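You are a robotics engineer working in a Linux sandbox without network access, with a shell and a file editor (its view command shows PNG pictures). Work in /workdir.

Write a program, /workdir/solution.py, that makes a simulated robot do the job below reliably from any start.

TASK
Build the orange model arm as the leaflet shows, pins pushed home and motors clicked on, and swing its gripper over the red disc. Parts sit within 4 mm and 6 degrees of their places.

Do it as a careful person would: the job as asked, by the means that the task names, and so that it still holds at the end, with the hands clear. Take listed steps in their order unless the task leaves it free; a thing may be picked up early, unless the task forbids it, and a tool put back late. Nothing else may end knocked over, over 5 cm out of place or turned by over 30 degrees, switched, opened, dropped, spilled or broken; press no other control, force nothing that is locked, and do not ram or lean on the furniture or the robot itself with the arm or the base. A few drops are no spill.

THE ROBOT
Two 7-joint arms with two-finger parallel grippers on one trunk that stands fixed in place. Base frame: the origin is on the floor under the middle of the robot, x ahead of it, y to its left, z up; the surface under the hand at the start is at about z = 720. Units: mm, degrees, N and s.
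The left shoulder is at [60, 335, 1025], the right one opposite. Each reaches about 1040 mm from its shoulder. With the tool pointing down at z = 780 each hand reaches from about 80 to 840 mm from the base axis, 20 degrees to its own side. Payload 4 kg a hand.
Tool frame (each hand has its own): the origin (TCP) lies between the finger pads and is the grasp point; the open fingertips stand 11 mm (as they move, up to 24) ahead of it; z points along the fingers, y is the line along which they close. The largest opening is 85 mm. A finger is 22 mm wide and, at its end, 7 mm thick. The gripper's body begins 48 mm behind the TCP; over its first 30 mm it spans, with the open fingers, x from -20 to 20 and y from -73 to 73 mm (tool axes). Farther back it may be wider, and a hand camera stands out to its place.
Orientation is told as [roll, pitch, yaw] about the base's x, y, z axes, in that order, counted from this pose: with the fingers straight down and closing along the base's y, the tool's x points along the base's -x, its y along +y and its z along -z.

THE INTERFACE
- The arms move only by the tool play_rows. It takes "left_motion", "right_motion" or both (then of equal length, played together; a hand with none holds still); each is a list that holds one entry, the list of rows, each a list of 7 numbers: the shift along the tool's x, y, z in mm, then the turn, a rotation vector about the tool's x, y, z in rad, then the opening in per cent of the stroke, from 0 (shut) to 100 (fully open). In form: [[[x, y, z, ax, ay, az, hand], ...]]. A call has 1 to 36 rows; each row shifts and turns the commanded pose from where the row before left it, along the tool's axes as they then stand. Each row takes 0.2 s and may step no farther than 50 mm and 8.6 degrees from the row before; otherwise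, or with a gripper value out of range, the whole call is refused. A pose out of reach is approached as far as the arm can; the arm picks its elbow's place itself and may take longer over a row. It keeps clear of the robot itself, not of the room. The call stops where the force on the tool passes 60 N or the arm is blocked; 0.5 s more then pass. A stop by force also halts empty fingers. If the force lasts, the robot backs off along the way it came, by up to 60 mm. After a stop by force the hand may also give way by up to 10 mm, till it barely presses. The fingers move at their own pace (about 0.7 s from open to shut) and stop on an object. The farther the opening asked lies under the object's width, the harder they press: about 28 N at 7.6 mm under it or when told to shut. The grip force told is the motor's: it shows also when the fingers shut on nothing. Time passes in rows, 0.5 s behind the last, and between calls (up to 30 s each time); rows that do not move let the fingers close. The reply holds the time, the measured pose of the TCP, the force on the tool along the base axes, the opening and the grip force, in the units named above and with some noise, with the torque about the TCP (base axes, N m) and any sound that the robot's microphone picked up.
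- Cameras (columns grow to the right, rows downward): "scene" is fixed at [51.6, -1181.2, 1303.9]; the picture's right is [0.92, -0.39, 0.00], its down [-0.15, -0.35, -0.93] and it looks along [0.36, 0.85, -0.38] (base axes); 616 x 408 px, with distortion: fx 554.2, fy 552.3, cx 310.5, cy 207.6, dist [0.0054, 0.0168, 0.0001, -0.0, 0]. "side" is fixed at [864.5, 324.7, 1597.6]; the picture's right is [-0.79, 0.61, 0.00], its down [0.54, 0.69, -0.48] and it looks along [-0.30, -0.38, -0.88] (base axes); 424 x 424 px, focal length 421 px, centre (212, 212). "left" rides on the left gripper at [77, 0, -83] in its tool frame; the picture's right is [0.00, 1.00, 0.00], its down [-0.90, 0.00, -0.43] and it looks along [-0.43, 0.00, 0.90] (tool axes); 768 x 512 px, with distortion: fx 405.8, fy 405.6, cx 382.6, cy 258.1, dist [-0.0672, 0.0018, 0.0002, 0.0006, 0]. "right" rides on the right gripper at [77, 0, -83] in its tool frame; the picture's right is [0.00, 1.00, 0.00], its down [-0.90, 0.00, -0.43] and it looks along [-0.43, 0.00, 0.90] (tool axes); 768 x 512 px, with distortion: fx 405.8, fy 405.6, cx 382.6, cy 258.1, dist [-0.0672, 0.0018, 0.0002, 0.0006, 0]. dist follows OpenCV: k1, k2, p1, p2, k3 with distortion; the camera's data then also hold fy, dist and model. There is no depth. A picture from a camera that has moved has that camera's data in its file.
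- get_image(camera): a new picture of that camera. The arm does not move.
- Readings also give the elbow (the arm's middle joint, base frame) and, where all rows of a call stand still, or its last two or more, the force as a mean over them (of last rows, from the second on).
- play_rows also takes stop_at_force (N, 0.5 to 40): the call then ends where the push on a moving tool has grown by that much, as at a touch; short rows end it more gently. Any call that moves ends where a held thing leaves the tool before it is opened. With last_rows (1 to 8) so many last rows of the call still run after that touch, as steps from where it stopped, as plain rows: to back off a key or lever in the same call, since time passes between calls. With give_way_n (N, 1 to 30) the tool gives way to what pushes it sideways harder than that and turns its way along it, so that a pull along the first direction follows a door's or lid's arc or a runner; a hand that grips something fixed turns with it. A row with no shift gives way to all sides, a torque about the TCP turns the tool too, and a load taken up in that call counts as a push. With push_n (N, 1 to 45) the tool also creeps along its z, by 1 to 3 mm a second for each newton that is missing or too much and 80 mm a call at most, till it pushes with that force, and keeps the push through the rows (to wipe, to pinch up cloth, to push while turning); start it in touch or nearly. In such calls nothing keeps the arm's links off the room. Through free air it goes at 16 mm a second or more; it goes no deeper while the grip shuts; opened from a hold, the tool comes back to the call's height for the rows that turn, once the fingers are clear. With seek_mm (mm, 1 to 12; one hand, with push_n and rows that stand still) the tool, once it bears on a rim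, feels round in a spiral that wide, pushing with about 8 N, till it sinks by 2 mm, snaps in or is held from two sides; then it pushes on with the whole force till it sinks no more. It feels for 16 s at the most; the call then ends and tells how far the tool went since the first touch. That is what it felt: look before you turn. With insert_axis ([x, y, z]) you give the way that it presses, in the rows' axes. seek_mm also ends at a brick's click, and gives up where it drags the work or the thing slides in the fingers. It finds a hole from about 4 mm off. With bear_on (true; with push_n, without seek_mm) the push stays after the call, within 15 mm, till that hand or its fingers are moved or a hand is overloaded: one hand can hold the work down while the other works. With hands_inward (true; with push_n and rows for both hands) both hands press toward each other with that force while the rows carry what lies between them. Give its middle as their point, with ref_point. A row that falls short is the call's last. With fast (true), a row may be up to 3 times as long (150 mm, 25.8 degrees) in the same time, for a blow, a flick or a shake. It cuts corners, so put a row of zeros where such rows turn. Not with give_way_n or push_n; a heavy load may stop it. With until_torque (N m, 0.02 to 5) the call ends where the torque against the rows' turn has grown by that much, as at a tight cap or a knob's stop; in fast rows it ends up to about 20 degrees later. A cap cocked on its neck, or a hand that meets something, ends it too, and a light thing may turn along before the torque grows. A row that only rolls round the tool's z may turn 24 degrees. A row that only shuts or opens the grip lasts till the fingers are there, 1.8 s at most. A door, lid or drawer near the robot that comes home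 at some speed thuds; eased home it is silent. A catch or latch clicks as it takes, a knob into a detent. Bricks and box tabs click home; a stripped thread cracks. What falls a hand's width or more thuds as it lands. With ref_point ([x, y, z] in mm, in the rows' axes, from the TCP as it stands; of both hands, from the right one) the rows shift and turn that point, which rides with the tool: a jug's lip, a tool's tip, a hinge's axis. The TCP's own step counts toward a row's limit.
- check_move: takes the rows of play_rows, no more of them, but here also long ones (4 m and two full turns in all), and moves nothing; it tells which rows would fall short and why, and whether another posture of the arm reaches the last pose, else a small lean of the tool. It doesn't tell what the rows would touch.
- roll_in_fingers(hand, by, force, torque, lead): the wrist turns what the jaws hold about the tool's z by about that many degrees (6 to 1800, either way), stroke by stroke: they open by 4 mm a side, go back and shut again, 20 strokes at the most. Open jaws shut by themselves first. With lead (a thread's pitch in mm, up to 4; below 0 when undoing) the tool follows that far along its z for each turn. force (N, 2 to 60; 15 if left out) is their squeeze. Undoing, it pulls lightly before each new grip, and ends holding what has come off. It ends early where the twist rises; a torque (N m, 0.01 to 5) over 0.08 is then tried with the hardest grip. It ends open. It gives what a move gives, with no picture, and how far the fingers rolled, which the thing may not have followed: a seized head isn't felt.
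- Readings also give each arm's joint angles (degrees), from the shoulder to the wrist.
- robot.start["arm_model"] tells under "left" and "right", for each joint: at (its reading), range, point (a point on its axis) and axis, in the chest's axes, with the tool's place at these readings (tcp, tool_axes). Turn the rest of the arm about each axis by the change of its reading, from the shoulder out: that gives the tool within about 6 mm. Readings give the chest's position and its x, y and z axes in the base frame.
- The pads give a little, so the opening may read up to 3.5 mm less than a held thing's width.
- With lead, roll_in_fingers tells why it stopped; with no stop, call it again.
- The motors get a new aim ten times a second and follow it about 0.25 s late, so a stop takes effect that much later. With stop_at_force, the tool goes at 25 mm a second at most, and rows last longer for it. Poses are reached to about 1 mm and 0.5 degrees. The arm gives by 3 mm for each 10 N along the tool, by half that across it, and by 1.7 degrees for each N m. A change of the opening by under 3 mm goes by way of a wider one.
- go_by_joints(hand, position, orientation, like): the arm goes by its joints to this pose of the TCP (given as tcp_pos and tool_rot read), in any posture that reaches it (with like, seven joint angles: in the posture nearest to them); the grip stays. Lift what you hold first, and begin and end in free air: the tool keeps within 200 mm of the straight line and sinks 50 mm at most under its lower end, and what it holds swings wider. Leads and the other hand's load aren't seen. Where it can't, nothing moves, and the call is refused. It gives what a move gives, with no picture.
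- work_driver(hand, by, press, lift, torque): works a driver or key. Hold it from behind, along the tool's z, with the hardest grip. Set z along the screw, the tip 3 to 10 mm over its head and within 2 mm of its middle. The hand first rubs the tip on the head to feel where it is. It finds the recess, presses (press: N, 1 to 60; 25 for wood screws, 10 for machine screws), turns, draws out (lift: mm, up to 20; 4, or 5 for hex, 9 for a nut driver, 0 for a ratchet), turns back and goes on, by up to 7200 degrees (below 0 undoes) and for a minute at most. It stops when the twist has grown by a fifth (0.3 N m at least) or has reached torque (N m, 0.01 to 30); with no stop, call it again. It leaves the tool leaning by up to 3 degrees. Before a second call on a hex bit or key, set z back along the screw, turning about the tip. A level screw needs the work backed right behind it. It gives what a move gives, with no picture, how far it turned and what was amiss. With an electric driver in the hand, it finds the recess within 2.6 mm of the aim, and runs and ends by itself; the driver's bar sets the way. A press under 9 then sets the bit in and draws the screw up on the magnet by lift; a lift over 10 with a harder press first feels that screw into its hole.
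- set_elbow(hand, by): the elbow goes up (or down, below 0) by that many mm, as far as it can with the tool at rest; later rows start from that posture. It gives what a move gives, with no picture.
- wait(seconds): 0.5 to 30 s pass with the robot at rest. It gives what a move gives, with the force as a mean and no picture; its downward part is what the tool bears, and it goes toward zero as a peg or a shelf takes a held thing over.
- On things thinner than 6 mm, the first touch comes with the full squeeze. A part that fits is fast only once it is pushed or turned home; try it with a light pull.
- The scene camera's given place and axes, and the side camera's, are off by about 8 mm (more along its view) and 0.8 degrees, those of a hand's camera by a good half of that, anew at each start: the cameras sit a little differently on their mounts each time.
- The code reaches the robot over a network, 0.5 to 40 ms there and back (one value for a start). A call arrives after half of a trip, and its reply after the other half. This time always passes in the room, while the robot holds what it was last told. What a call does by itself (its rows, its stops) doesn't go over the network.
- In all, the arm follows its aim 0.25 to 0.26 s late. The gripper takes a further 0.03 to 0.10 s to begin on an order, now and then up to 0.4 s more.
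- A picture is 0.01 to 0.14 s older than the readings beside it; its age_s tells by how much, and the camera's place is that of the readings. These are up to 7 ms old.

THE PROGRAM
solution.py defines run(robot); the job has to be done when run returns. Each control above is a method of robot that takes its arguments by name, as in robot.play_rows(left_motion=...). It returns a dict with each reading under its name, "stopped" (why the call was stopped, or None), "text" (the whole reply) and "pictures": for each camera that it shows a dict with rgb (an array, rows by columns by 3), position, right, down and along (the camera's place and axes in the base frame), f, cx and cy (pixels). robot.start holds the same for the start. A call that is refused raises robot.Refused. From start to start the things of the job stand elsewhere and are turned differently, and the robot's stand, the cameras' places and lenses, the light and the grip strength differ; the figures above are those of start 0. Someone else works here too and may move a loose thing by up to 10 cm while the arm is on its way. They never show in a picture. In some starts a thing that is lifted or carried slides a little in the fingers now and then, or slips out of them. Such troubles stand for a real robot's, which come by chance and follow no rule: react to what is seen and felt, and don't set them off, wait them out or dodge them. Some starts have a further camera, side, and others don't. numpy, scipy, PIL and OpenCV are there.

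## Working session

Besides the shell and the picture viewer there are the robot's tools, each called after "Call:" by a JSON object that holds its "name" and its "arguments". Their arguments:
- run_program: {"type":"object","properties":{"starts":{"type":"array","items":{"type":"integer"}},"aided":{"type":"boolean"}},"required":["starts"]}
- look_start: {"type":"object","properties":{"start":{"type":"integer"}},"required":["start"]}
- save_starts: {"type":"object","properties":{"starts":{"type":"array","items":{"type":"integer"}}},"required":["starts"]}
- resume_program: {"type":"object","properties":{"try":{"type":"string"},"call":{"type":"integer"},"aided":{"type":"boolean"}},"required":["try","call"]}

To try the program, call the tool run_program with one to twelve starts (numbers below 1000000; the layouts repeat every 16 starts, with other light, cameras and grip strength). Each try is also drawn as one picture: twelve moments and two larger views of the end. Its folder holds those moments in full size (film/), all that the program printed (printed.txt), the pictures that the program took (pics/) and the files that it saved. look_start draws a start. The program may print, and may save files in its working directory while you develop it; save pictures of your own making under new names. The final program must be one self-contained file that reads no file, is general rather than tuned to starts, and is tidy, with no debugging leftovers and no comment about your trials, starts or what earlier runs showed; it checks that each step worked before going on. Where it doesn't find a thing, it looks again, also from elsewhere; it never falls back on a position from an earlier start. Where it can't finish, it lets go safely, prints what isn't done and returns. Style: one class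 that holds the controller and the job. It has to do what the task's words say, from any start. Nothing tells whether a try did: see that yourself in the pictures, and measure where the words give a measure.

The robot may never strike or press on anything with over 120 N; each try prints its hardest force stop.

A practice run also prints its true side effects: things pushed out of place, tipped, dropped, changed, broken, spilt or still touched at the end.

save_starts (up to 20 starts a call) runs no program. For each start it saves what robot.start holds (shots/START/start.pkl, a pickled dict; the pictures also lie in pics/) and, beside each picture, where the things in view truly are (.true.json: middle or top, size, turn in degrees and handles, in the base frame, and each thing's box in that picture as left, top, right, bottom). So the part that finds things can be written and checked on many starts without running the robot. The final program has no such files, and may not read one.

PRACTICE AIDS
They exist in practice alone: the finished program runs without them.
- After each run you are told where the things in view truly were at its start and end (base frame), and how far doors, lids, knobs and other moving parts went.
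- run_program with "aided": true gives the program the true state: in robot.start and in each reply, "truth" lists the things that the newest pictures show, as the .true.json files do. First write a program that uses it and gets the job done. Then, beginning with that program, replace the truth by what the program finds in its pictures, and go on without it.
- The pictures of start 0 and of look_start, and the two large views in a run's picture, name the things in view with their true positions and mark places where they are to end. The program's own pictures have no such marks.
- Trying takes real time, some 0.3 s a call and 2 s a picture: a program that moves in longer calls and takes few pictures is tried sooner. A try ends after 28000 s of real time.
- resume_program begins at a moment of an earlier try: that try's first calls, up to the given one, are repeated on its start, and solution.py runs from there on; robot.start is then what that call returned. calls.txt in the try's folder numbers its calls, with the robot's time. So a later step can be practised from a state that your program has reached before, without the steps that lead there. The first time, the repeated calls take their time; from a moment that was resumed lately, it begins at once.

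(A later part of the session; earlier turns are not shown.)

```bash
cd /workdir; ls runs; cat runs/*_start5/printed.txt | tail -42 | cut -c1-170; tail -qn1 runs/01*/printed.txt
```

```text
002_start0
003_start0
004_start0
005_start0
006_start0
007_start0
008_start0
009_start5
010_start0
010_start13
010_start15
010_start5
  File "solution.py", line 1136, in run
    views,gauges=b.survey()
                 ~~~~~~~~^^
  File "solution.py", line 1083, in survey
    found = max((self.search("plate", [view], self.kit["plate"].rests) for view in views[-2:]), key=lambda f: f.score)
  File "solution.py", line 1083, in <genexpr>
    found = max((self.search("plate", [view], self.kit["plate"].rests) for view in views[-2:]), key=lambda f: f.score)
                 ~~~~~~~~~~~^^^^^^^^^^^^^^^^^^^^^^^^^^^^^^^^^^^^^^^^^^
  File "solution.py", line 1066, in search
    for T in match(view, thing, turns, spots, pitch, self.scenery(name), 3):
             ~~~~~^^^^^^^^^^^^^^^^^^^^^^^^^^^^^^^^^^^^^^^^^^^^^^^^^^^^^^^^^
  File "solution.py", line 707, in match
    paints = cv2.resize(view.paints, None, fx=scale, fy=scale, interpolation=cv2.INTER_AREA)
cv2.error: OpenCV(4.12.0) /io/opencv/modules/imgproc/src/resize.cpp:4045: error: (-215:Assertion failed) func != 0 && cn <= 4 in function 'resize'

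init 19.75511384010315
   pic v000l
   pic v000r
   #2 19s r 12  [369.5, -450.9, 999.2] [0.2, 0.0, -70.1] F [-0.1, 0.7, -0.5] w 85.5 0.1
   #4 22s l 9  [561.2, -1.9, 932.8] [-14.5, -0.9, -3.1] F [-0.2, -0.5, -0.4] w 85.4 0.2
   pic v005l
   #7 27s l 20  [661.9, -28.7, 943.9] [13.6, 17.5, 125.0] F [-0.4, -0.9, -0.2] w 85.4 0.1
   pic v008l
   #10 31s l 14  [648.3, 20.5, 933.4] [14.5, -1.0, -146.8] F [0.4, 0.1, -0.8] w 85.4 0.1
   pic v011l
   #13 33s l 9  [529.7, 289.2, 1000.2] [0.0, 0.3, -150.0] F [0.2, 0.3, 0.1] w 85.4 0.0
   pic v014l
   #16 36s l 7  [757.6, 272.0, 1012.7] [5.0, 16.6, -148.3] F [1.1, 0.0, 0.3] w 85.4 0.0
   pic v017l
   #19 41s l 22  [369.9, 450.4, 1000.5] [-0.3, 0.0, 69.9] F [-0.7, -0.2, -0.8] w 85.4 0.1
   #21 49s r 34  [585.2, -124.3, 934.7] [0.0, -4.5, 59.8] F [-0.3, -0.1, 0.1] w 85.5 0.1
   pic v022r
   #24 53s r 14  [649.0, -135.4, 933.6] [-14.3, -0.9, 146.9] F [-0.2, 0.0, 0.1] w 85.5 0.1
   pic v025r
   #27 59s r 24  [544.0, -31.1, 933.7] [14.5, -1.1, -56.9] F [-0.8, 0.5, 0.3] w 85.5 0.1
   pic v028r
   #30 62s r 9  [402.2, -275.2, 999.1] [0.2, 0.3, -59.9] F [-0.7, 0.4, -0.3] w 85.5 0.1
   pic v031r
   #33 64s r 8  [667.8, -322.6, 996.3] [12.2, 3.4, -56.8] F [0.2, -0.6, -0.5] w 85.5 0.1
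   pic v034r
['v005l', 'v008l', 'v011l', 'v022r', 'v025r', 'v028r'] real 106.15279221534729 robot 71.44627285003662
['v005l', 'v008l', 'v011l', 'v022r', 'v025r', 'v028r'] real 109.04204988479614 robot 73.42457914352417
['v005l', 'v008l', 'v011l', 'v022r', 'v025r', 'v029r'] real 109.87971091270447 robot 74.546875
['v005l', 'v008l', 'v011l', 'v022r', 'v025r', 'v028r'] real 104.64099407196045 robot 68.13445162773132
['v005l', 'v008l', 'v011l', 'v022r', 'v025r', 'v028r'] real 106.15279221534729 robot 71.44627285003662
```

```bash
cd /workdir; ls; ls src dev runs; wc -l src/*.py
```

```text
dev
pics
runs
shots
solution.py
src
start0
v
dev:
base.py
cal.pkl
cam.py
dims.json
fitlib.py
harness.py
items.pkl
items2.pkl
last.sh
lib0.py
lib1.py
lib2.py
mk.sh
models.py
mont.py
poses.pkl
t1.py
t10.py
t2.py
t3.py
t4.py
t5.py
t6.py
t7.py
t8.py
t9.py
x1.py
x2.py

runs:
002_start0
003_start0
004_start0
005_start0
006_start0
007_start0
008_start0
009_start5
010_start0
010_start13
010_start15
010_start5

src:
a_geometry.py
b_arm.py
c_vision.py
d_parts.py
e_kit.py
f_search.py
g_builder.py
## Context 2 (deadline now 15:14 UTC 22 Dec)
Hands may interleave (gap 4 mm) w/o refusal -> hand-over is the universal regrasp. Robot swivel goes to 75+ for sideways tools. Dither useless; use feedback steps.
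Light varies: start 5 right cam overexposed; disc top washed out by glare at ~25 deg. Table z 720 in all starts.
src/: a_geometry b_arm c_vision d_parts e_search f_kit g_builder ; dev/base.py loads them for offline tests.
  235 src/a_geometry.py
   67 src/b_arm.py
  123 src/c_vision.py
  118 src/d_parts.py
   94 src/e_kit.py
  152 src/f_search.py
  310 src/g_builder.py
 1099 total
```

```bash
cd /workdir; cat src/a_geometry.py src/b_arm.py src/c_vision.py
```

```text
import functools
import itertools
from types import SimpleNamespace

import cv2
import numpy as np
from scipy.spatial import ConvexHull
from scipy.spatial.transform import Rotation

X, Y, Z = np.eye(3)


# ---------------------------------------------------------------- rigid poses (4 x 4, mm)

def unit(v):
    v = np.asarray(v, float)
    return v / np.maximum(np.linalg.norm(v, axis=-1, keepdims=True), 1e-12)


def pose(place=(0, 0, 0), axes=None):
    T = np.eye(4)
    T[:3, 3] = place
    if axes is not None:
        T[:3, :3] = axes
    return T


def shift(x=0.0, y=0.0, z=0.0):
    return pose((x, y, z))


def turn(axis, degrees):
    return pose(axes=Rotation.from_rotvec(unit(axis) * np.radians(degrees)).as_matrix())


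def inverse(T):
    return pose(-T[:3, :3].T @ T[:3, 3], T[:3, :3].T)


def apply(T, points):
    return np.asarray(points, float) @ T[:3, :3].T + T[:3, 3]


def from_step(step):
    """The pose of a shift (mm) and a rotation vector (rad)."""
    return pose(step[:3], Rotation.from_rotvec(step[3:6]).as_matrix())


def to_step(T):
    return np.r_[T[:3, 3], Rotation.from_matrix(T[:3, :3]).as_rotvec()]


def apart(A, B):
    """Distance (mm) and angle (degrees) between two poses."""
    step = to_step(inverse(A) @ B)
    return np.linalg.norm(step[:3]), np.degrees(np.linalg.norm(step[3:]))


def angle(a, b):
    return np.degrees(np.arccos(np.clip(np.sum(unit(a) * unit(b), -1), -1, 1)))


def aligned(a, b):
    """The least rotation that takes direction a to direction b."""
    axis = np.cross(a, b)
    if np.linalg.norm(axis) < 1e-9:
        axis = np.cross(a, X if abs(unit(a)[0]) < 0.9 else Y)
    return turn(axis, angle(a, b))


def heading(v):
    return np.degrees(np.arctan2(v[1], v[0]))


# ---------------------------------------------------------------- shapes made of convex solids

def extent(points):
    middle = (points.min(0) + points.max(0)) / 2
    return dict(points=points, middle=middle, reach=points.max(0) - middle,
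                radius=np.linalg.norm(points - middle, axis=1).max())


def solid(points, paint, creased=True):
    """A convex solid: its face planes and its edges with the normals on either side."""
    points = np.asarray(points, float)
    hull = ConvexHull(points)
    normals = hull.equations[:, :3]
    face, corner = np.nonzero(hull.neighbors > np.arange(len(normals))[:, None])
    other = hull.neighbors[face, corner]
    bend = np.sum(normals[face] * normals[other], 1)
    keep = (bend < 0.99999) & (creased | (bend > 0.5))
    face, corner, other, bend = face[keep], corner[keep], other[keep], bend[keep]
    ends = [points[hull.simplices[face, (corner + k) % 3]] for k in (1, 2)]
    crease = np.select([bend < 0.5, bend < 0.75], [1.0, 0.25]) * creased
    planes = hull.equations[np.unique(hull.equations.round(4), axis=0, return_index=True)[1]]
    return SimpleNamespace(planes=planes, faces=points[hull.simplices], paint=paint, crease=crease,
                           edges=np.stack(ends + [normals[face], normals[other]], 1), **extent(points[hull.vertices]))


def block(xs, ys, zs, paint, bevel=0.0):
    corners = np.array(list(itertools.product(xs, ys, zs)), float)
    if bevel:
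        out = np.sign(corners - corners.mean(0))
        ball = unit([v for v in itertools.product((0, 1), repeat=3) if any(v)])
        corners = (corners[:, None] + bevel * out[:, None] * (ball - 1)).reshape(-1, 3)
    return solid(corners, paint)


def circle(radius, z=0.0, at=(0, 0)):
    a = np.linspace(0, 2 * np.pi, 32 if radius > 13 else 20 if radius > 4.5 else 12, endpoint=False)
    radius = radius * 2 / (1 + np.cos(a[1] / 2))
    return np.c_[at[0] + radius * np.cos(a), at[1] + radius * np.sin(a), np.full(len(a), float(z))]


def drum(radius, zs, paint, top=0.0, foot=0.0, at=(0, 0)):
    """An upright cylinder whose upper and lower rims may be rounded."""
    rim = circle(radius)
    rings = []
    for z, bevel, way in ((zs[0], foot, 1), (zs[1], top, -1)):
        for a in np.radians([0, 45, 90] if bevel else [0]):
            rings.append(rim * (1 - bevel * (1 - np.cos(a)) / radius) + (*at, z + way * bevel * (1 - np.sin(a))))
    return solid(np.vstack(rings), paint)


def slab(profile, ys, paint):
    """A profile in x and z, drawn out along y."""
    return solid([(x, y, z) for x, z in profile for y in ys], paint)


def arched(xs, zs, top, foot=0.0):
    """A rectangular profile with rounded upper and lower corners."""
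    return [(x - sx * r * (1 - np.cos(a)), z - sz * r * (1 - np.sin(a)))
            for x, sx in zip(xs, (-1, 1)) for z, sz, r in zip(zs, (-1, 1), (foot, top))
            for a in np.linspace(0, np.pi / 2, 5 if r else 1)]


def mark(loop, normal):
    """A closed line on a face: the rim of a hole, a screw head, a change of colour."""
    loop = np.asarray(loop, float)
    normals = np.tile(normal, (len(loop), 1))
    return np.stack([loop, np.roll(loop, -1, 0), normals, normals], 1)


def window(xs, ys, z, way=1):
    return mark([(xs[0], ys[0], z), (xs[1], ys[0], z), (xs[1], ys[1], z), (xs[0], ys[1], z)], way * Z)


def bore(radius, x, z, half_width):
    """Both rims of a hole along y."""
    return np.vstack([mark(circle(radius, y, (x, z))[:, [0, 2, 1]], np.sign(y) * Y)
                      for y in (-half_width, half_width)])


def shape(solids, marks=()):
    edges = [s.edges for s in solids] + list(marks)
    owner = np.concatenate([np.full(len(e), k if k < len(solids) else -1) for k, e in enumerate(edges)])
    crease = np.concatenate([s.crease for s in solids] + [np.ones(len(m)) for m in marks])
    return SimpleNamespace(solids=solids, edges=np.vstack(edges), owner=owner, crease=crease,
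                           **extent(np.vstack([s.points for s in solids])))


def hidden(form, points, eye, owner=None, margin=-0.1):
    """Which points the shape, grown by the margin, hides from the eye."""
    covered = np.zeros(len(points), bool)
    lengths = np.linalg.norm(eye - points, axis=1)
    rays = (points - eye) / lengths[:, None]

    def passes(body):
        offset = body.middle - eye
        along = rays @ offset
        nearest = np.minimum(np.maximum(along, 0), lengths)
        return offset @ offset - nearest * (2 * along - nearest) < (body.radius + 2 * abs(margin)) ** 2

    for k, s in enumerate(form.solids if passes(form).any() else ()):
        near = ~covered & passes(s)
        if owner is not None:
            near &= owner != k
        if near.any():
            slope = s.planes[:, :3] @ rays[near].T + 1e-9
            t = (margin - s.planes @ np.r_[eye, 1])[:, None] / slope
            enter = np.maximum(np.where(slope < 0, t, 0).max(0), 0)
            covered[near] = enter < np.minimum(np.where(slope > 0, t, np.inf).min(0), lengths[near])
    return covered


def outline(form, eye, spacing):
    """Evenly spaced points on the edges of a shape that are seen from the eye."""
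    a, b, n1, n2 = form.edges.transpose(1, 0, 2)
    sight = eye - (a + b) / 2
    front1, front2 = np.sum(n1 * sight, 1) > 0, np.sum(n2 * sight, 1) > 0
    rim = front1 != front2
    sight = unit(sight)
    grazing = np.clip(np.minimum(np.sum(n1 * sight, 1), np.sum(n2 * sight, 1)) * 5 - 0.5, 0, 1)
    weight = np.where(rim, 1.0, form.crease * grazing)
    seen = np.nonzero(weight > 0)[0]
    lengths = np.linalg.norm(np.cross(b[seen] - a[seen], sight[seen]), axis=1) + 1e-9
    ends = np.cumsum(lengths)
    stations = np.arange(spacing / 2, ends[-1], spacing)
    k = np.searchsorted(ends, stations)
    edge = seen[k]
    points = b[edge] + ((ends[k] - stations) / lengths[k])[:, None] * (a[edge] - b[edge])
    shown = ~hidden(form, points, eye, form.owner[edge])
    edge = edge[shown]
    return SimpleNamespace(points=points[shown], along=unit(b[edge] - a[edge]), outward=n1[edge] + n2[edge],
                           rim=rim[edge], weight=weight[edge], owner=form.owner[edge])


def skin(form, spacing):
    """Points spread over the surface of a shape, with the paint at each."""
    spots, paints = [], []
    for s in form.solids:
        points = [s.points]
        for corners in s.faces:
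            sides = np.linalg.norm(np.roll(corners, 1, 0) - np.roll(corners, 2, 0), axis=1)
            apex, left, right = np.roll(corners, -sides.argmin(), 0)
            base = np.linspace(left, right, int(1.5 * sides.min() / spacing) + 2)
            points.append(np.linspace(apex, base, int(1.5 * sides.max() / spacing) + 2).reshape(-1, 3))
        points = np.vstack(points)
        spots.append(points[np.unique(np.round(points / spacing) @ (1, 1e3, 1e6), return_index=True)[1]])
        paints += [s.paint] * len(spots[-1])
    return np.vstack(spots), np.array(paints)


def gap(form, T, points, limit):
    """The least distance, up to the limit, from a shape at pose T to any of the points."""
    def around(body, columns):
        near = abs(columns - body.middle[:, None]) < body.reach[:, None] + max(limit, 0)
        return columns[:, near[0] & near[1] & near[2]]

    columns = around(form, T[:3, :3].T @ points.T - (T[:3, 3] @ T[:3, :3])[:, None])
    for s in form.solids if columns.size else ():
        near = around(s, columns)
        if near.size:
            limit = min(limit, (s.planes[:, :3] @ near + s.planes[:, 3:]).max(0).min())
    return limit


# ---------------------------------------------------------------- the robot's arms

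DOWN = np.diag([-1.0, 1.0, -1.0])
SIDE = {"left": 1, "right": -1}
CAMERA = pose((77, 0, -83), np.array([Y, unit((-0.903, 0, -0.43)), unit((-0.43, 0, 0.903))]).T)
SWIVELS = np.radians(np.arange(-30, 101, 10))
USUAL = 5


def from_angles(place, angles):
    return pose(place, Rotation.from_euler("xyz", angles, degrees=True).as_matrix() @ DOWN)


def to_angles(T):
    return Rotation.from_matrix(T[:3, :3] @ DOWN).as_euler("xyz", degrees=True)


def measure_arm(start, hand):
    """Shoulder, link lengths and joint ranges of an arm."""
    model = start["arm_model"][hand]
    point = np.array(model["point"])
    return SimpleNamespace(side=SIDE[hand], limits=np.array(model["range"]),
                           shoulder=np.array(start["chest position"]) + point[1] @ np.array(start["chest axes"]),
                           upper=np.linalg.norm(point[3] - point[1]), fore=np.linalg.norm(point[5] - point[3]),
                           hand=np.linalg.norm(model["tcp"] - point[5]))


def postures(arm, poses):
    """For each tool pose and each swivel of the elbow: joint angles, elbow, and degrees left to the nearest limit."""
    poses = np.reshape(poses, (-1, 1, 4, 4))
    mirror = np.array([1, arm.side, 1])
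    tool_x, tool_z = poses[..., :3, 0] * mirror, poses[..., :3, 2] * mirror
    wrist = (poses[..., :3, 3] - arm.shoulder) * mirror - arm.hand * tool_z
    span = np.linalg.norm(wrist, axis=-1, keepdims=True)
    ahead = wrist / span
    out = unit(np.cross(Z, ahead))
    along = np.minimum((span ** 2 + arm.upper ** 2 - arm.fore ** 2) / (2 * span), arm.upper - 1e-3)
    elbow = along * ahead + np.sqrt(np.maximum(arm.upper ** 2 - along ** 2, 0)) * (
        np.cos(SWIVELS)[:, None] * np.cross(ahead, out) + np.sin(SWIVELS)[:, None] * out)
    link, across, angles = Z, Y, []
    for following in (unit(elbow), unit(wrist - elbow), tool_z):
        hinge = unit(np.cross(link, following))
        angles.append(np.arctan2(np.sum(np.cross(across, hinge) * link, -1), np.sum(across * hinge, -1)))
        angles.append(np.arccos(np.clip(np.sum(link * following, -1), -1, 1)))
        link, across = following, hinge
    hinge = np.cross(tool_x, tool_z)
    angles.append(np.arctan2(np.sum(np.cross(across, hinge) * link, -1), np.sum(across * hinge, -1)))
    joints = np.degrees(np.stack(angles, -1)) * (-1, 1, 1, 1, 1, 1, 1)
    room = np.minimum(joints - arm.limits[:, 0], arm.limits[:, 1] - joints).min(-1)
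    room = np.minimum(room, (arm.upper + arm.fore - 6 - span[..., 0]) / 2)
    room = np.minimum(room, np.minimum(joints[..., 5], joints[..., 1] + 8) - 6)
    return SimpleNamespace(joints=joints, elbow=elbow * mirror + arm.shoulder, room=room)


def between(A, B, count, long_way=False):
    """Poses from A (left out) to B: the tool's axis tips the short way while the tool rolls about it."""
    tip = to_step(aligned(A[:3, 2], B[:3, 2]))
    roll = to_step(inverse(from_step(tip) @ pose(axes=A[:3, :3])) @ pose(axes=B[:3, :3]))[5]
    roll -= 2 * np.pi * np.sign(roll) * long_way
    parts = np.arange(1, count + 1)[:, None] / count
    poses = np.tile(np.eye(4), (count, 1, 1))
    poses[:, :3, :3] = (Rotation.from_rotvec(parts * tip[3:]).as_matrix() @ A[:3, :3]
                        @ Rotation.from_rotvec(parts * roll * Z).as_matrix())
    poses[:, :3, 3] = A[:3, 3] + parts * (B[:3, 3] - A[:3, 3])
    return poses


# ---------------------------------------------------------------- pictures

def make_view(picture):
    """A picture with its lens and the camera pose that came with it."""
    axes = np.array([picture["right"], picture["down"], picture["along"]], float).T
    rgb = np.asarray(picture["rgb"], np.float32)
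    camera = pose(picture["position"], Rotation.from_matrix(axes).as_matrix())
    image = cv2.GaussianBlur(rgb, (0, 0), 0.6)
    return SimpleNamespace(image=image, paints=paint_layers(image), told=camera, camera=camera, screens=[],
                           focal=np.array([picture["f"], picture.get("fy", picture["f"])], float),
                           centre=np.array([picture["cx"], picture["cy"]], float),
                           dist=np.array(picture.get("dist", np.zeros(5)), float))


def pixels(view, points):
    """Where points given in the camera's axes fall in the picture; far outside if they are out of view."""
    depth = np.maximum(points[..., 2], 1.0)
    x, y = points[..., 0] / depth, points[..., 1] / depth
    k1, k2, p1, p2, k3 = view.dist
    r2 = x * x + y * y
    scale = np.where(r2 < 2.2, 1 + r2 * (k1 + r2 * (k2 + r2 * k3)), 2.0)
    bent = np.stack([x * scale + 2 * p1 * x * y + p2 * (r2 + 2 * x * x),
                     y * scale + p1 * (r2 + 2 * y * y) + 2 * p2 * x * y], -1)
    return np.where(points[..., 2:] > 20, np.clip(bent * view.focal + view.centre, -2e4, 2e4), -2e4)


def inside(view, uv, border=3):
    height, width = view.image.shape[:2]
    return np.all((uv >= border) & (uv <= (width - 1 - border, height - 1 - border)), -1)


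def sample(image, uv):
    flat = np.asarray(uv, np.float32).reshape(-1, 2)
    count = len(flat)
    flat = np.pad(flat, ((0, 256 - count % 256), (0, 0))).reshape(-1, 256, 2)
    values = cv2.remap(image, flat, None, cv2.INTER_LINEAR, borderMode=cv2.BORDER_REPLICATE)
    return values.reshape(-1, *image.shape[2:])[:count].reshape(uv.shape[:-1] + image.shape[2:])


def covered(view, points, others):
    """Which points the hands or other things hide from the camera."""
    result = np.zeros(len(points), bool)
    for form, T, margin in view.screens + [(form, T, -0.6) for form, T in others] if len(points) else ():
        back = inverse(T)
        result |= hidden(form, apply(back, points), apply(back, view.camera[:3, 3]), margin=margin)
    return result


def trace(view, form, T, others=(), spacing=4.0):
    """The visible edge points of a shape at pose T, with their pixels and outward normals in the picture."""
    C = inverse(view.camera) @ T
    eye = inverse(C)[:3, 3]
    distance = np.linalg.norm(eye - form.middle)
    line = outline(form, eye, max(spacing * distance / view.focal[0], form.radius / 50))
    uv = pixels(view, apply(C, line.points))
    keep = inside(view, uv)
    keep[keep] = ~covered(view, apply(T, line.points[keep]), others)
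    line = SimpleNamespace(**{name: value[keep] for name, value in vars(line).items()})
    line.uv, line.local, line.C = uv[keep], apply(C, line.points), C
    along = unit(pixels(view, apply(C, line.points + 0.2 * line.along)) - line.uv)
    normal = np.c_[-along[:, 1], along[:, 0]]
    outward = np.sum((pixels(view, apply(C, line.points + 0.2 * line.outward)) - line.uv) * normal, 1)
    line.normal = normal * np.where(outward < 0, -1, 1)[:, None]
    return line


def find_edges(view, line, reach):
    """For each edge point, the offset (pixels) and strength of the likeliest edge across it."""
    offsets = np.arange(-reach - 1.5, reach + 1.6, 0.5)
    along = line.normal[:, ::-1] * (1, -1)
    across = line.uv[:, None] + offsets[:, None] * line.normal[:, None]
    profile = sum(sample(view.image, across + k * along[:, None]) for k in (-1.2, 0, 1.2)) / 3
    slope = np.sqrt(np.mean((profile[:, 2:] - profile[:, :-2]) ** 2, 2))
    before, here, after = slope[:, :-2], slope[:, 1:-1], slope[:, 2:]
    offsets = offsets[2:-2]
    merit = ((here >= before) & (here > after)) * here / (here + 12) * np.exp(-0.7 * (offsets / reach) ** 2)
    rows, best = np.arange(len(merit)), merit.argmax(1)
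    before, here, after = before[rows, best], here[rows, best], after[rows, best]
    found = merit[rows, best] > 0
    fine = np.clip(0.25 * (after - before) / np.maximum(2 * here - before - after, 1e-6), -0.5, 0.5)
    return offsets[best] + fine * found, here * found


def edge_equations(view, line, reach):
    """Offsets of the edges, their weights, and their slopes by the shape's pose and by the camera's."""
    offset, strength = find_edges(view, line, reach)
    x, y, z = line.local.T
    nx, ny = (line.normal * view.focal).T
    push = np.c_[nx, ny, -(nx * x + ny * y) / z] / z[:, None]
    own = push @ line.C[:3, :3]
    return SimpleNamespace(offset=offset, strength=strength, weight=line.weight * np.clip((strength - 1.5) / 6, 0, 1),
                           by_shape=np.c_[own, np.cross(line.points, own)],
                           by_camera=-np.c_[push, np.cross(line.local, push)])


def robust_step(slopes, offset, weight, information, pull, scale):
    """One step of a least-squares fit that ignores stray edges."""
    step = np.zeros(len(information))
    for _ in range(5):
        w = weight / (1 + ((offset - slopes @ step) / scale) ** 2) ** 2 / (0.6 + scale) ** 2
        normal = slopes.T @ (w[:, None] * slopes) + information
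        step = np.linalg.solve(normal, slopes.T @ (w * offset) + information @ pull)
    return step


def fit(views, form, T, spread, others=(), reaches=(6, 4, 2.5, 2, 2), frame=np.eye(4)):
    """Draws a shape onto the edges in the views. The spread (mm, degrees) is how sure T is, along the frame's axes."""
    start, to_frame = T @ frame, inverse(frame)
    information = np.diag(1 / np.r_[spread[:3], np.radians(spread[3:])] ** 2)
    carry = np.kron(np.eye(2), frame[:3, :3])
    carry[:3, 3:] = np.cross(frame[:3, 3], frame[:3, :3].T).T
    for reach in reaches:
        rows = [edge_equations(view, line, reach) for view in views
                for line in [trace(view, form, T, others)] if len(line.uv) > 3]
        if not rows:
            break
        slopes, offset, weight = (np.concatenate([getattr(row, name) for row in rows])
                                  for name in ("by_shape", "offset", "weight"))
        step = robust_step(slopes @ carry, offset, weight, information, to_step(inverse(T @ frame) @ start), reach / 2.5)
        T = T @ frame @ from_step(step) @ to_frame
    return T
```

```bash
cd /workdir; cat src/d_parts.py src/e_kit.py
```

```text
# ---------------------------------------------------------------- the shapes of the kit and of the hand

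def plate_shape():
    screws = [mark(circle(3.8, 10.5, (x, y)), Z) for x in (-45, 185) for y in (-50, 50)]
    return shape([block((-55, 195), (-60, 60), (0, 10), "navy", 1.2), drum(10, (10, 30), "steel", 2.8),
                  drum(6, (10, 24), "steel", 2.3, at=(145, 0))], screws)


def stand_shape():
    rails = [block((x - 1.5, x + 1.5), (102, 131), (14, 19), "steel") for x in (8, 22, 78, 92)]
    return shape([block((-22, 22), (-18, 18), (0, 24), "steel"), block((77, 113), (-17, 17), (0, 68), "steel"),
                  block((22, 77), (-12, 12), (0, 3.5), "steel"), block((42.5, 57.5), (12, 102), (0, 3.5), "steel"),
                  block((3, 97), (102, 131), (0, 14), "steel")] + rails,
                 [window((-11, 11), (-8, 8), 24), window((84, 106), (-10, 10), 68)])


def leaflet_shape():
    return shape([slab([(0, 0), (4, 0), (100, 265), (96, 265)], (-210, 210), "white"),
                  slab([(189, 0), (193, 0), (100, 265), (96, 265)], (-210, 210), "white")])


def turret_shape():
    return shape([drum(29, (0, 24), "orange", 0.5), slab(arched((-15, 23), (24, 56), 5.2), (-16, 16), "orange"),
                  block((-46, -24), (-14, 14), (12, 24), "orange", 1.7), drum(4.8, (24, 30), "steel", 1, at=(-33, 0))],
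                 [window((-6.6, 14.6), (-7.5, 7.5), 56), bore(5, 4, 43, 16), mark(circle(9), -Z)])


def lower_arm_shape():
    ball = 3.2 * unit([v for v in itertools.product((-1, 0, 1), repeat=3) if any(v)])

    def piece(*stations):
        core = np.array([(x + dx, y, z) for x, z in stations for dx in (-13, 13) for y in (-10.6, 10.6)])
        return solid((core[:, None] + ball).reshape(-1, 3), "orange", False)

    solids, holes = [piece((7, -23.7), (-7, 23.7))], []
    for s in (1, -1):
        solids += [piece((7 * s, -23.7 * s), (7 * s, -34.4 * s)),
                   block((7 * s - 10.2, 7 * s + 10.2), (-6.5, 6.5), sorted((-36 * s, -63.5 * s)), "orange", 1)]
        holes.append(bore(5, 7 * s, -50.5 * s, 6.5))
    return shape(solids, holes)


def forearm_shape():
    pegs = [drum(3, (25.5, 33), "steel", 1, at=(x, 0)) for x in (40, 118)]
    return shape([slab(arched((-20, 20), (0, 36), 6.9, 3.4), (-15.9, 15.9), "orange"),
                  block((-58, -18), (-14.3, 14.3), (0.5, 16.6), "steel", 2.4),
                  block((17, 141), (-12.2, 12.2), (6, 25.6), "orange", 2.2),
                  block((138.4, 171.8), (-15.9, 15.9), (0.3, 26), "orange"), drum(4.8, (36, 44.5), "steel", 1)] + pegs,
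                 [window((144.4, 165.8), (-9.7, 9.7), 26), bore(4.9, 0, 13.3, 15.9)])


def gripper_shape():
    claws = [slab([(2.1 * s, 0), (4.8 * s, 0), (8.9 * s, 22.4), (2.1 * s, 22.4)], (-4.8, 4.8), "black") for s in (-1, 1)]
    return shape([block((-14, 14), (-13, 13), (63, 80), "white", 1.5),
                  block((-10, 10), (-9, 9), (22.4, 64), "white", 1.2)] + claws)


def conduit_shape():
    bend = np.linspace(0, np.pi, 11)
    path = np.r_[[[39, 0, 12.5]], np.c_[39 * np.cos(bend), 0 * bend, 20.2 + 20.4 * np.sin(bend)], [[-39, 0, 12.5]]]
    rings = [apply(pose(p) @ aligned(Z, t), circle(5.4)) for p, t in zip(path, unit(np.gradient(path, axis=0)))]
    return shape([drum(8.8, (0, 12.5), "black", 0.5, at=(x, 0)) for x in (-39, 39)]
                 + [solid(np.vstack(pair), "black", False) for pair in zip(rings, rings[1:])])


def motor_shape(paint):
    return shape([drum(11.9, (11.2, 30.1), paint, 2.2), drum(11.9, (0, 11.2), "steel", 0.5)])


def pedestal_shape():
    return shape([drum(28.9, (0, 23.7), "black", 0.5), drum(8, (23.7, 46.3), "steel", 3)], [mark(circle(11), -Z)])


def post_shape():
    return shape([drum(15, (0, 15.8), "steel", 0.5), drum(9, (15.8, 60), "steel", 0.5), drum(5, (60, 69), "steel", 1.7)])


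def cradle_shape():
    return shape([drum(22.8, (0, 19.7), "steel", 0.5)], [mark(circle(17.5, 19.7), Z), mark(circle(6), -Z)])


def disc_shape():
    return shape([drum(29, (6.6, 18.5), "red", 0.4, 0.4), drum(16, (0, 6.6), "red")])


def pin_shape():
    return shape([drum(10.9, (-16.8, 0), "black", 1, 1.9), drum(4, (0, 31.4), "steel", 2.2)])


def fingertip(opening):
    """How far the fingertips stand ahead of the TCP."""
    return min(24.0, np.sqrt(57.15 ** 2 - (opening / 2 - 4.9) ** 2) - 32)


@functools.lru_cache(maxsize=None)
def hand_shape(opening):
    """Fingers, links, body, camera and wrist in the tool's axes, at a whole number of mm of opening."""
    half, tip = opening / 2, fingertip(opening)
    knuckle = np.interp(opening, (0, 28, 85), (62, 68, 72)), np.interp(opening, (0, 28, 85), (-62, -68, -88))
    links = [(11, [(half, tip), (half + 7, tip), (half + 7, tip - 38), (half, tip - 38)]),
             (9, [(half + 6, tip - 2), (half + 13.5, tip - 7), (half + 14, tip - 40), (half + 6, tip - 40)]),
             (19.5, [(half + 1, tip - 43), (half + 4, tip - 37), (half + 11, tip - 37), (half + 14, tip - 43),
                     (20, -82), (6, -72)]),
             (13.5, [(half + 8, tip - 41), (half + 27, tip - 41), (half + 31, tip - 47), (knuckle[0], knuckle[1]),
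                     (knuckle[0] - 5, knuckle[1] - 8), (30, -92)])]
    fingers = [solid([(x, s * y, z) for y, z in profile for x in (-width, width)], "black")
               for width, profile in links for s in (-1, 1)]
    return shape(fingers + [block((-20, 20), (-42, 42), (-101, -48), "black"), drum(46, (-350, -135), "white"),
                            drum(38, (-135, -98), "black"), block((-54, -28), (-17, 17), (-120, -82), "black"),
                            block((30, 99), (-15, 15), (-120, -84), "black"),
                            block((35, 80), (-45, 45), (-170, -135), "white")])


@functools.lru_cache(maxsize=None)
def hand_skin(opening):
    return skin(hand_shape(opening), 4)[0]


# ---------------------------------------------------------------- the kit: how each part rests and is held

PAINTS = dict(orange=0, red=1, blue=2, navy=2, black=3, steel=4, white=4)
SINGLE = np.eye(4)[None]
ROUND = np.array([turn(Z, a) for a in range(0, 360, 15)])


def halves(axis):
    return np.array([np.eye(4), turn(axis, 180)])


def list_grips(form, cloud, pinches, is_round):
    """Every way to hold a part: the tool's pose in the part's axes, the width, and how poor a hold it is."""
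    grips = []
    for spot, closing, width, bites, cost in pinches:
        for roll, degrees in itertools.product((0,) if is_round else (0, 180), range(0, 360, 15)):
            facing = pose(spot) @ aligned(Y, closing) @ turn(Y, degrees) @ turn(Z, roll)
            for bite in bites:
                T = facing @ shift(z=bite - fingertip(width))
                if gap(hand_shape(round(width + 4)), T, cloud, 2) > 1.2:
                    grips.append(SimpleNamespace(pose=T, width=width, cost=cost + (max(bites) - bite) / 6))
    return grips


def part(form, paint, twins=SINGLE, downs=(-Z,), pinches=(), spacing=2.5):
    """A thing with its main paint and the turns that leave it unchanged.

    downs: the sides on which it can lie, the usual one first.
    pinches: spot, closing axis, width, how far the fingertips may reach past the spot, and how poor a hold that is.
    """
    cloud, paints = skin(form, spacing)
    return SimpleNamespace(form=form, paint=PAINTS[paint], twins=twins, is_round=twins is ROUND, cloud=cloud,
                           paints=np.array([PAINTS[p] for p in paints]), templates={},
                           rests=[shift(z=(form.points @ down).max()) @ aligned(down, -Z) for down in unit(downs)],
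                           grips=list_grips(form, cloud, pinches, twins is ROUND))


def make_kit():
    slant = (0.96, 0, 0.28)
    motor = [((0, 0, 19), Y, 24, (6, 10, 14), 0), ((0, 0, 11), Y, 24, (6, 9), 1)]
    pin = part(pin_shape(), "black", ROUND, [(0.975, 0, 0.22), X, -Z],
               [((0, 0, z), Y, 22, (5, 7.5), cost) for z, cost in ((-8, 0), (-12, 0.3), (-15, 1), (-18, 2))])
    return {
        "plate": part(plate_shape(), "navy", spacing=4),
        "stand": part(stand_shape(), "steel"),
        "leaflet": part(leaflet_shape(), "white", spacing=8),
        "forearm": part(forearm_shape(), "orange", SINGLE, [-Z, Y, -Y, (0.05, 0.54, 0.84), (0.05, -0.54, 0.84)], [
            ((0, 0, 20), Y, 32, (8, 14), 0), ((35, 0, 16), Y, 24.4, (6, 10), 0.7), ((80, 0, 16), Y, 24.4, (6, 10), 2),
            ((80, 0, 16), Z, 19.6, (6, 12), 3), ((-40, 0, 9), Y, 28.6, (5,), 3)]),
        "lower arm": part(lower_arm_shape(), "orange", halves(Y), [-Y, Y, (0.97, 0, 0.23), -Z], [
            ((-7, 0, 30), X, 32.4, (6, 9), 0.5), ((-6, 0, 26), Y, 27.6, (8, 14), 0), ((-7, 0, 52), Y, 13, (8, 12), 1),
            ((-7, 0, 52), X, 20.4, (4, 10), 1.5), ((0, 0, 0), slant, 31.1, (4, 9), 0),
            ((-3, 0, 10), slant, 31.1, (4, 9), 0), ((0, 0, 0), Y, 27.6, (6, 11), 0)]),
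        "turret": part(turret_shape(), "orange", SINGLE,
                       [-Z, (0, 0.93, 0.37), (0, -0.93, 0.37), (0.98, 0, 0.22), (-0.7, 0, 0.72), Z], [
            ((4, 0, 42), Y, 32, (7, 13), 0), ((4, 0, 42), X, 38, (7, 13), 0.3), ((0, 0, 14), Y, 58, (5, 9), 1),
            ((0, 0, 14), (1, 1, 0), 58, (5, 9), 1), ((0, 0, 14), (1, -1, 0), 58, (5, 9), 1)]),
        "disc": part(disc_shape(), "red", ROUND, [-Z, Z, X], [((0, 0, 12.5), Y, 58, (5, 8), 0)]),
        "blue motor": part(motor_shape("blue"), "blue", ROUND, [-Z, X, Z], motor),
        "pedestal": part(pedestal_shape(), "black", ROUND, [-Z, X, (0.71, 0, 0.7)],
                         [((0, 0, 13), Y, 58, (5, 9), 0), ((0, 0, 35), Y, 16, (5, 9), 1.5)]),
        "conduit": part(conduit_shape(), "black", halves(Z), [-Z, (0, -0.99, 0.12)], [
            ((0, 0, 40.6), Y, 10.8, (7, 13), 0), ((39, 0, 7), Y, 17.6, (4,), 2.5), ((0, 0, 40.6), Z, 10.8, (2.5,), 3)]),
        "shoulder pin": pin,
        "elbow pin": pin,
        "black motor": part(motor_shape("black"), "black", ROUND, [-Z, X, Z], motor),
        "gripper": part(gripper_shape(), "white", halves(Z), [-Z, (0, -1, -0.1), (-1, 0, -0.1), Z], [
            ((0, 0, 72), X, 28, (4, 6.5), 0), ((0, 0, 72), Y, 26, (4, 6.5), 0), ((0, 0, 76), X, 28, (4, 6.5), 0.7),
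            ((0, 0, 76), Y, 26, (4, 6.5), 0.7), ((0, 0, 42), X, 20, (5, 9), 1), ((0, 0, 42), Y, 18, (5, 9), 1)]),
        "cradle": part(cradle_shape(), "steel", ROUND, [-Z, Z, X], [((0, 0, 11), Y, 45.6, (4, 7), 0)]),
        "post": part(post_shape(), "steel", ROUND, [-Z, (0.99, 0, 0.14)], [
            ((0, 0, 45), Y, 18, (6, 12), 0), ((0, 0, 30), Y, 18, (6, 10), 0.5), ((0, 0, 8), Y, 30, (4, 9), 2)])}


def step(name, parent, seat, depth, way=-Z, clicks=False):
    """A step of the leaflet: the part's seat on its parent, how deep it goes and which way (in its own axes)."""
    return SimpleNamespace(name=name, parent=parent, seat=seat, depth=depth, way=way, clicks=clicks)


STEPS = [step("pedestal", "plate", shift(z=10), 20),
         step("post", "plate", shift(145, 0, 10), 14),
         step("turret", "pedestal", shift(z=23.8), 22.5),
         step("cradle", "post", shift(z=60), 9),
         step("black motor", "turret", shift(-33, 0, 24), 6, clicks=True),
         step("disc", "cradle", shift(z=13.1), 6.6),
         step("lower arm", "turret", shift(-3, 0, 93.6), 26),
         step("shoulder pin", "turret", shift(4, -16, 43) @ turn(X, -90), 31.4, Z, clicks=True),
         step("forearm", "lower arm", shift(-7, 0, 37.6), 26),
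         step("blue motor", "forearm", shift(z=36), 8.5, clicks=True),
         step("elbow pin", "forearm", shift(0, -15.9, 13.3) @ turn(X, -90), 31.4, Z, clicks=True),
         step("conduit", "forearm", shift(79, 0, 25.6), 7.4),
         step("gripper", "forearm", shift(155.1, 0, -37), 63)]
```

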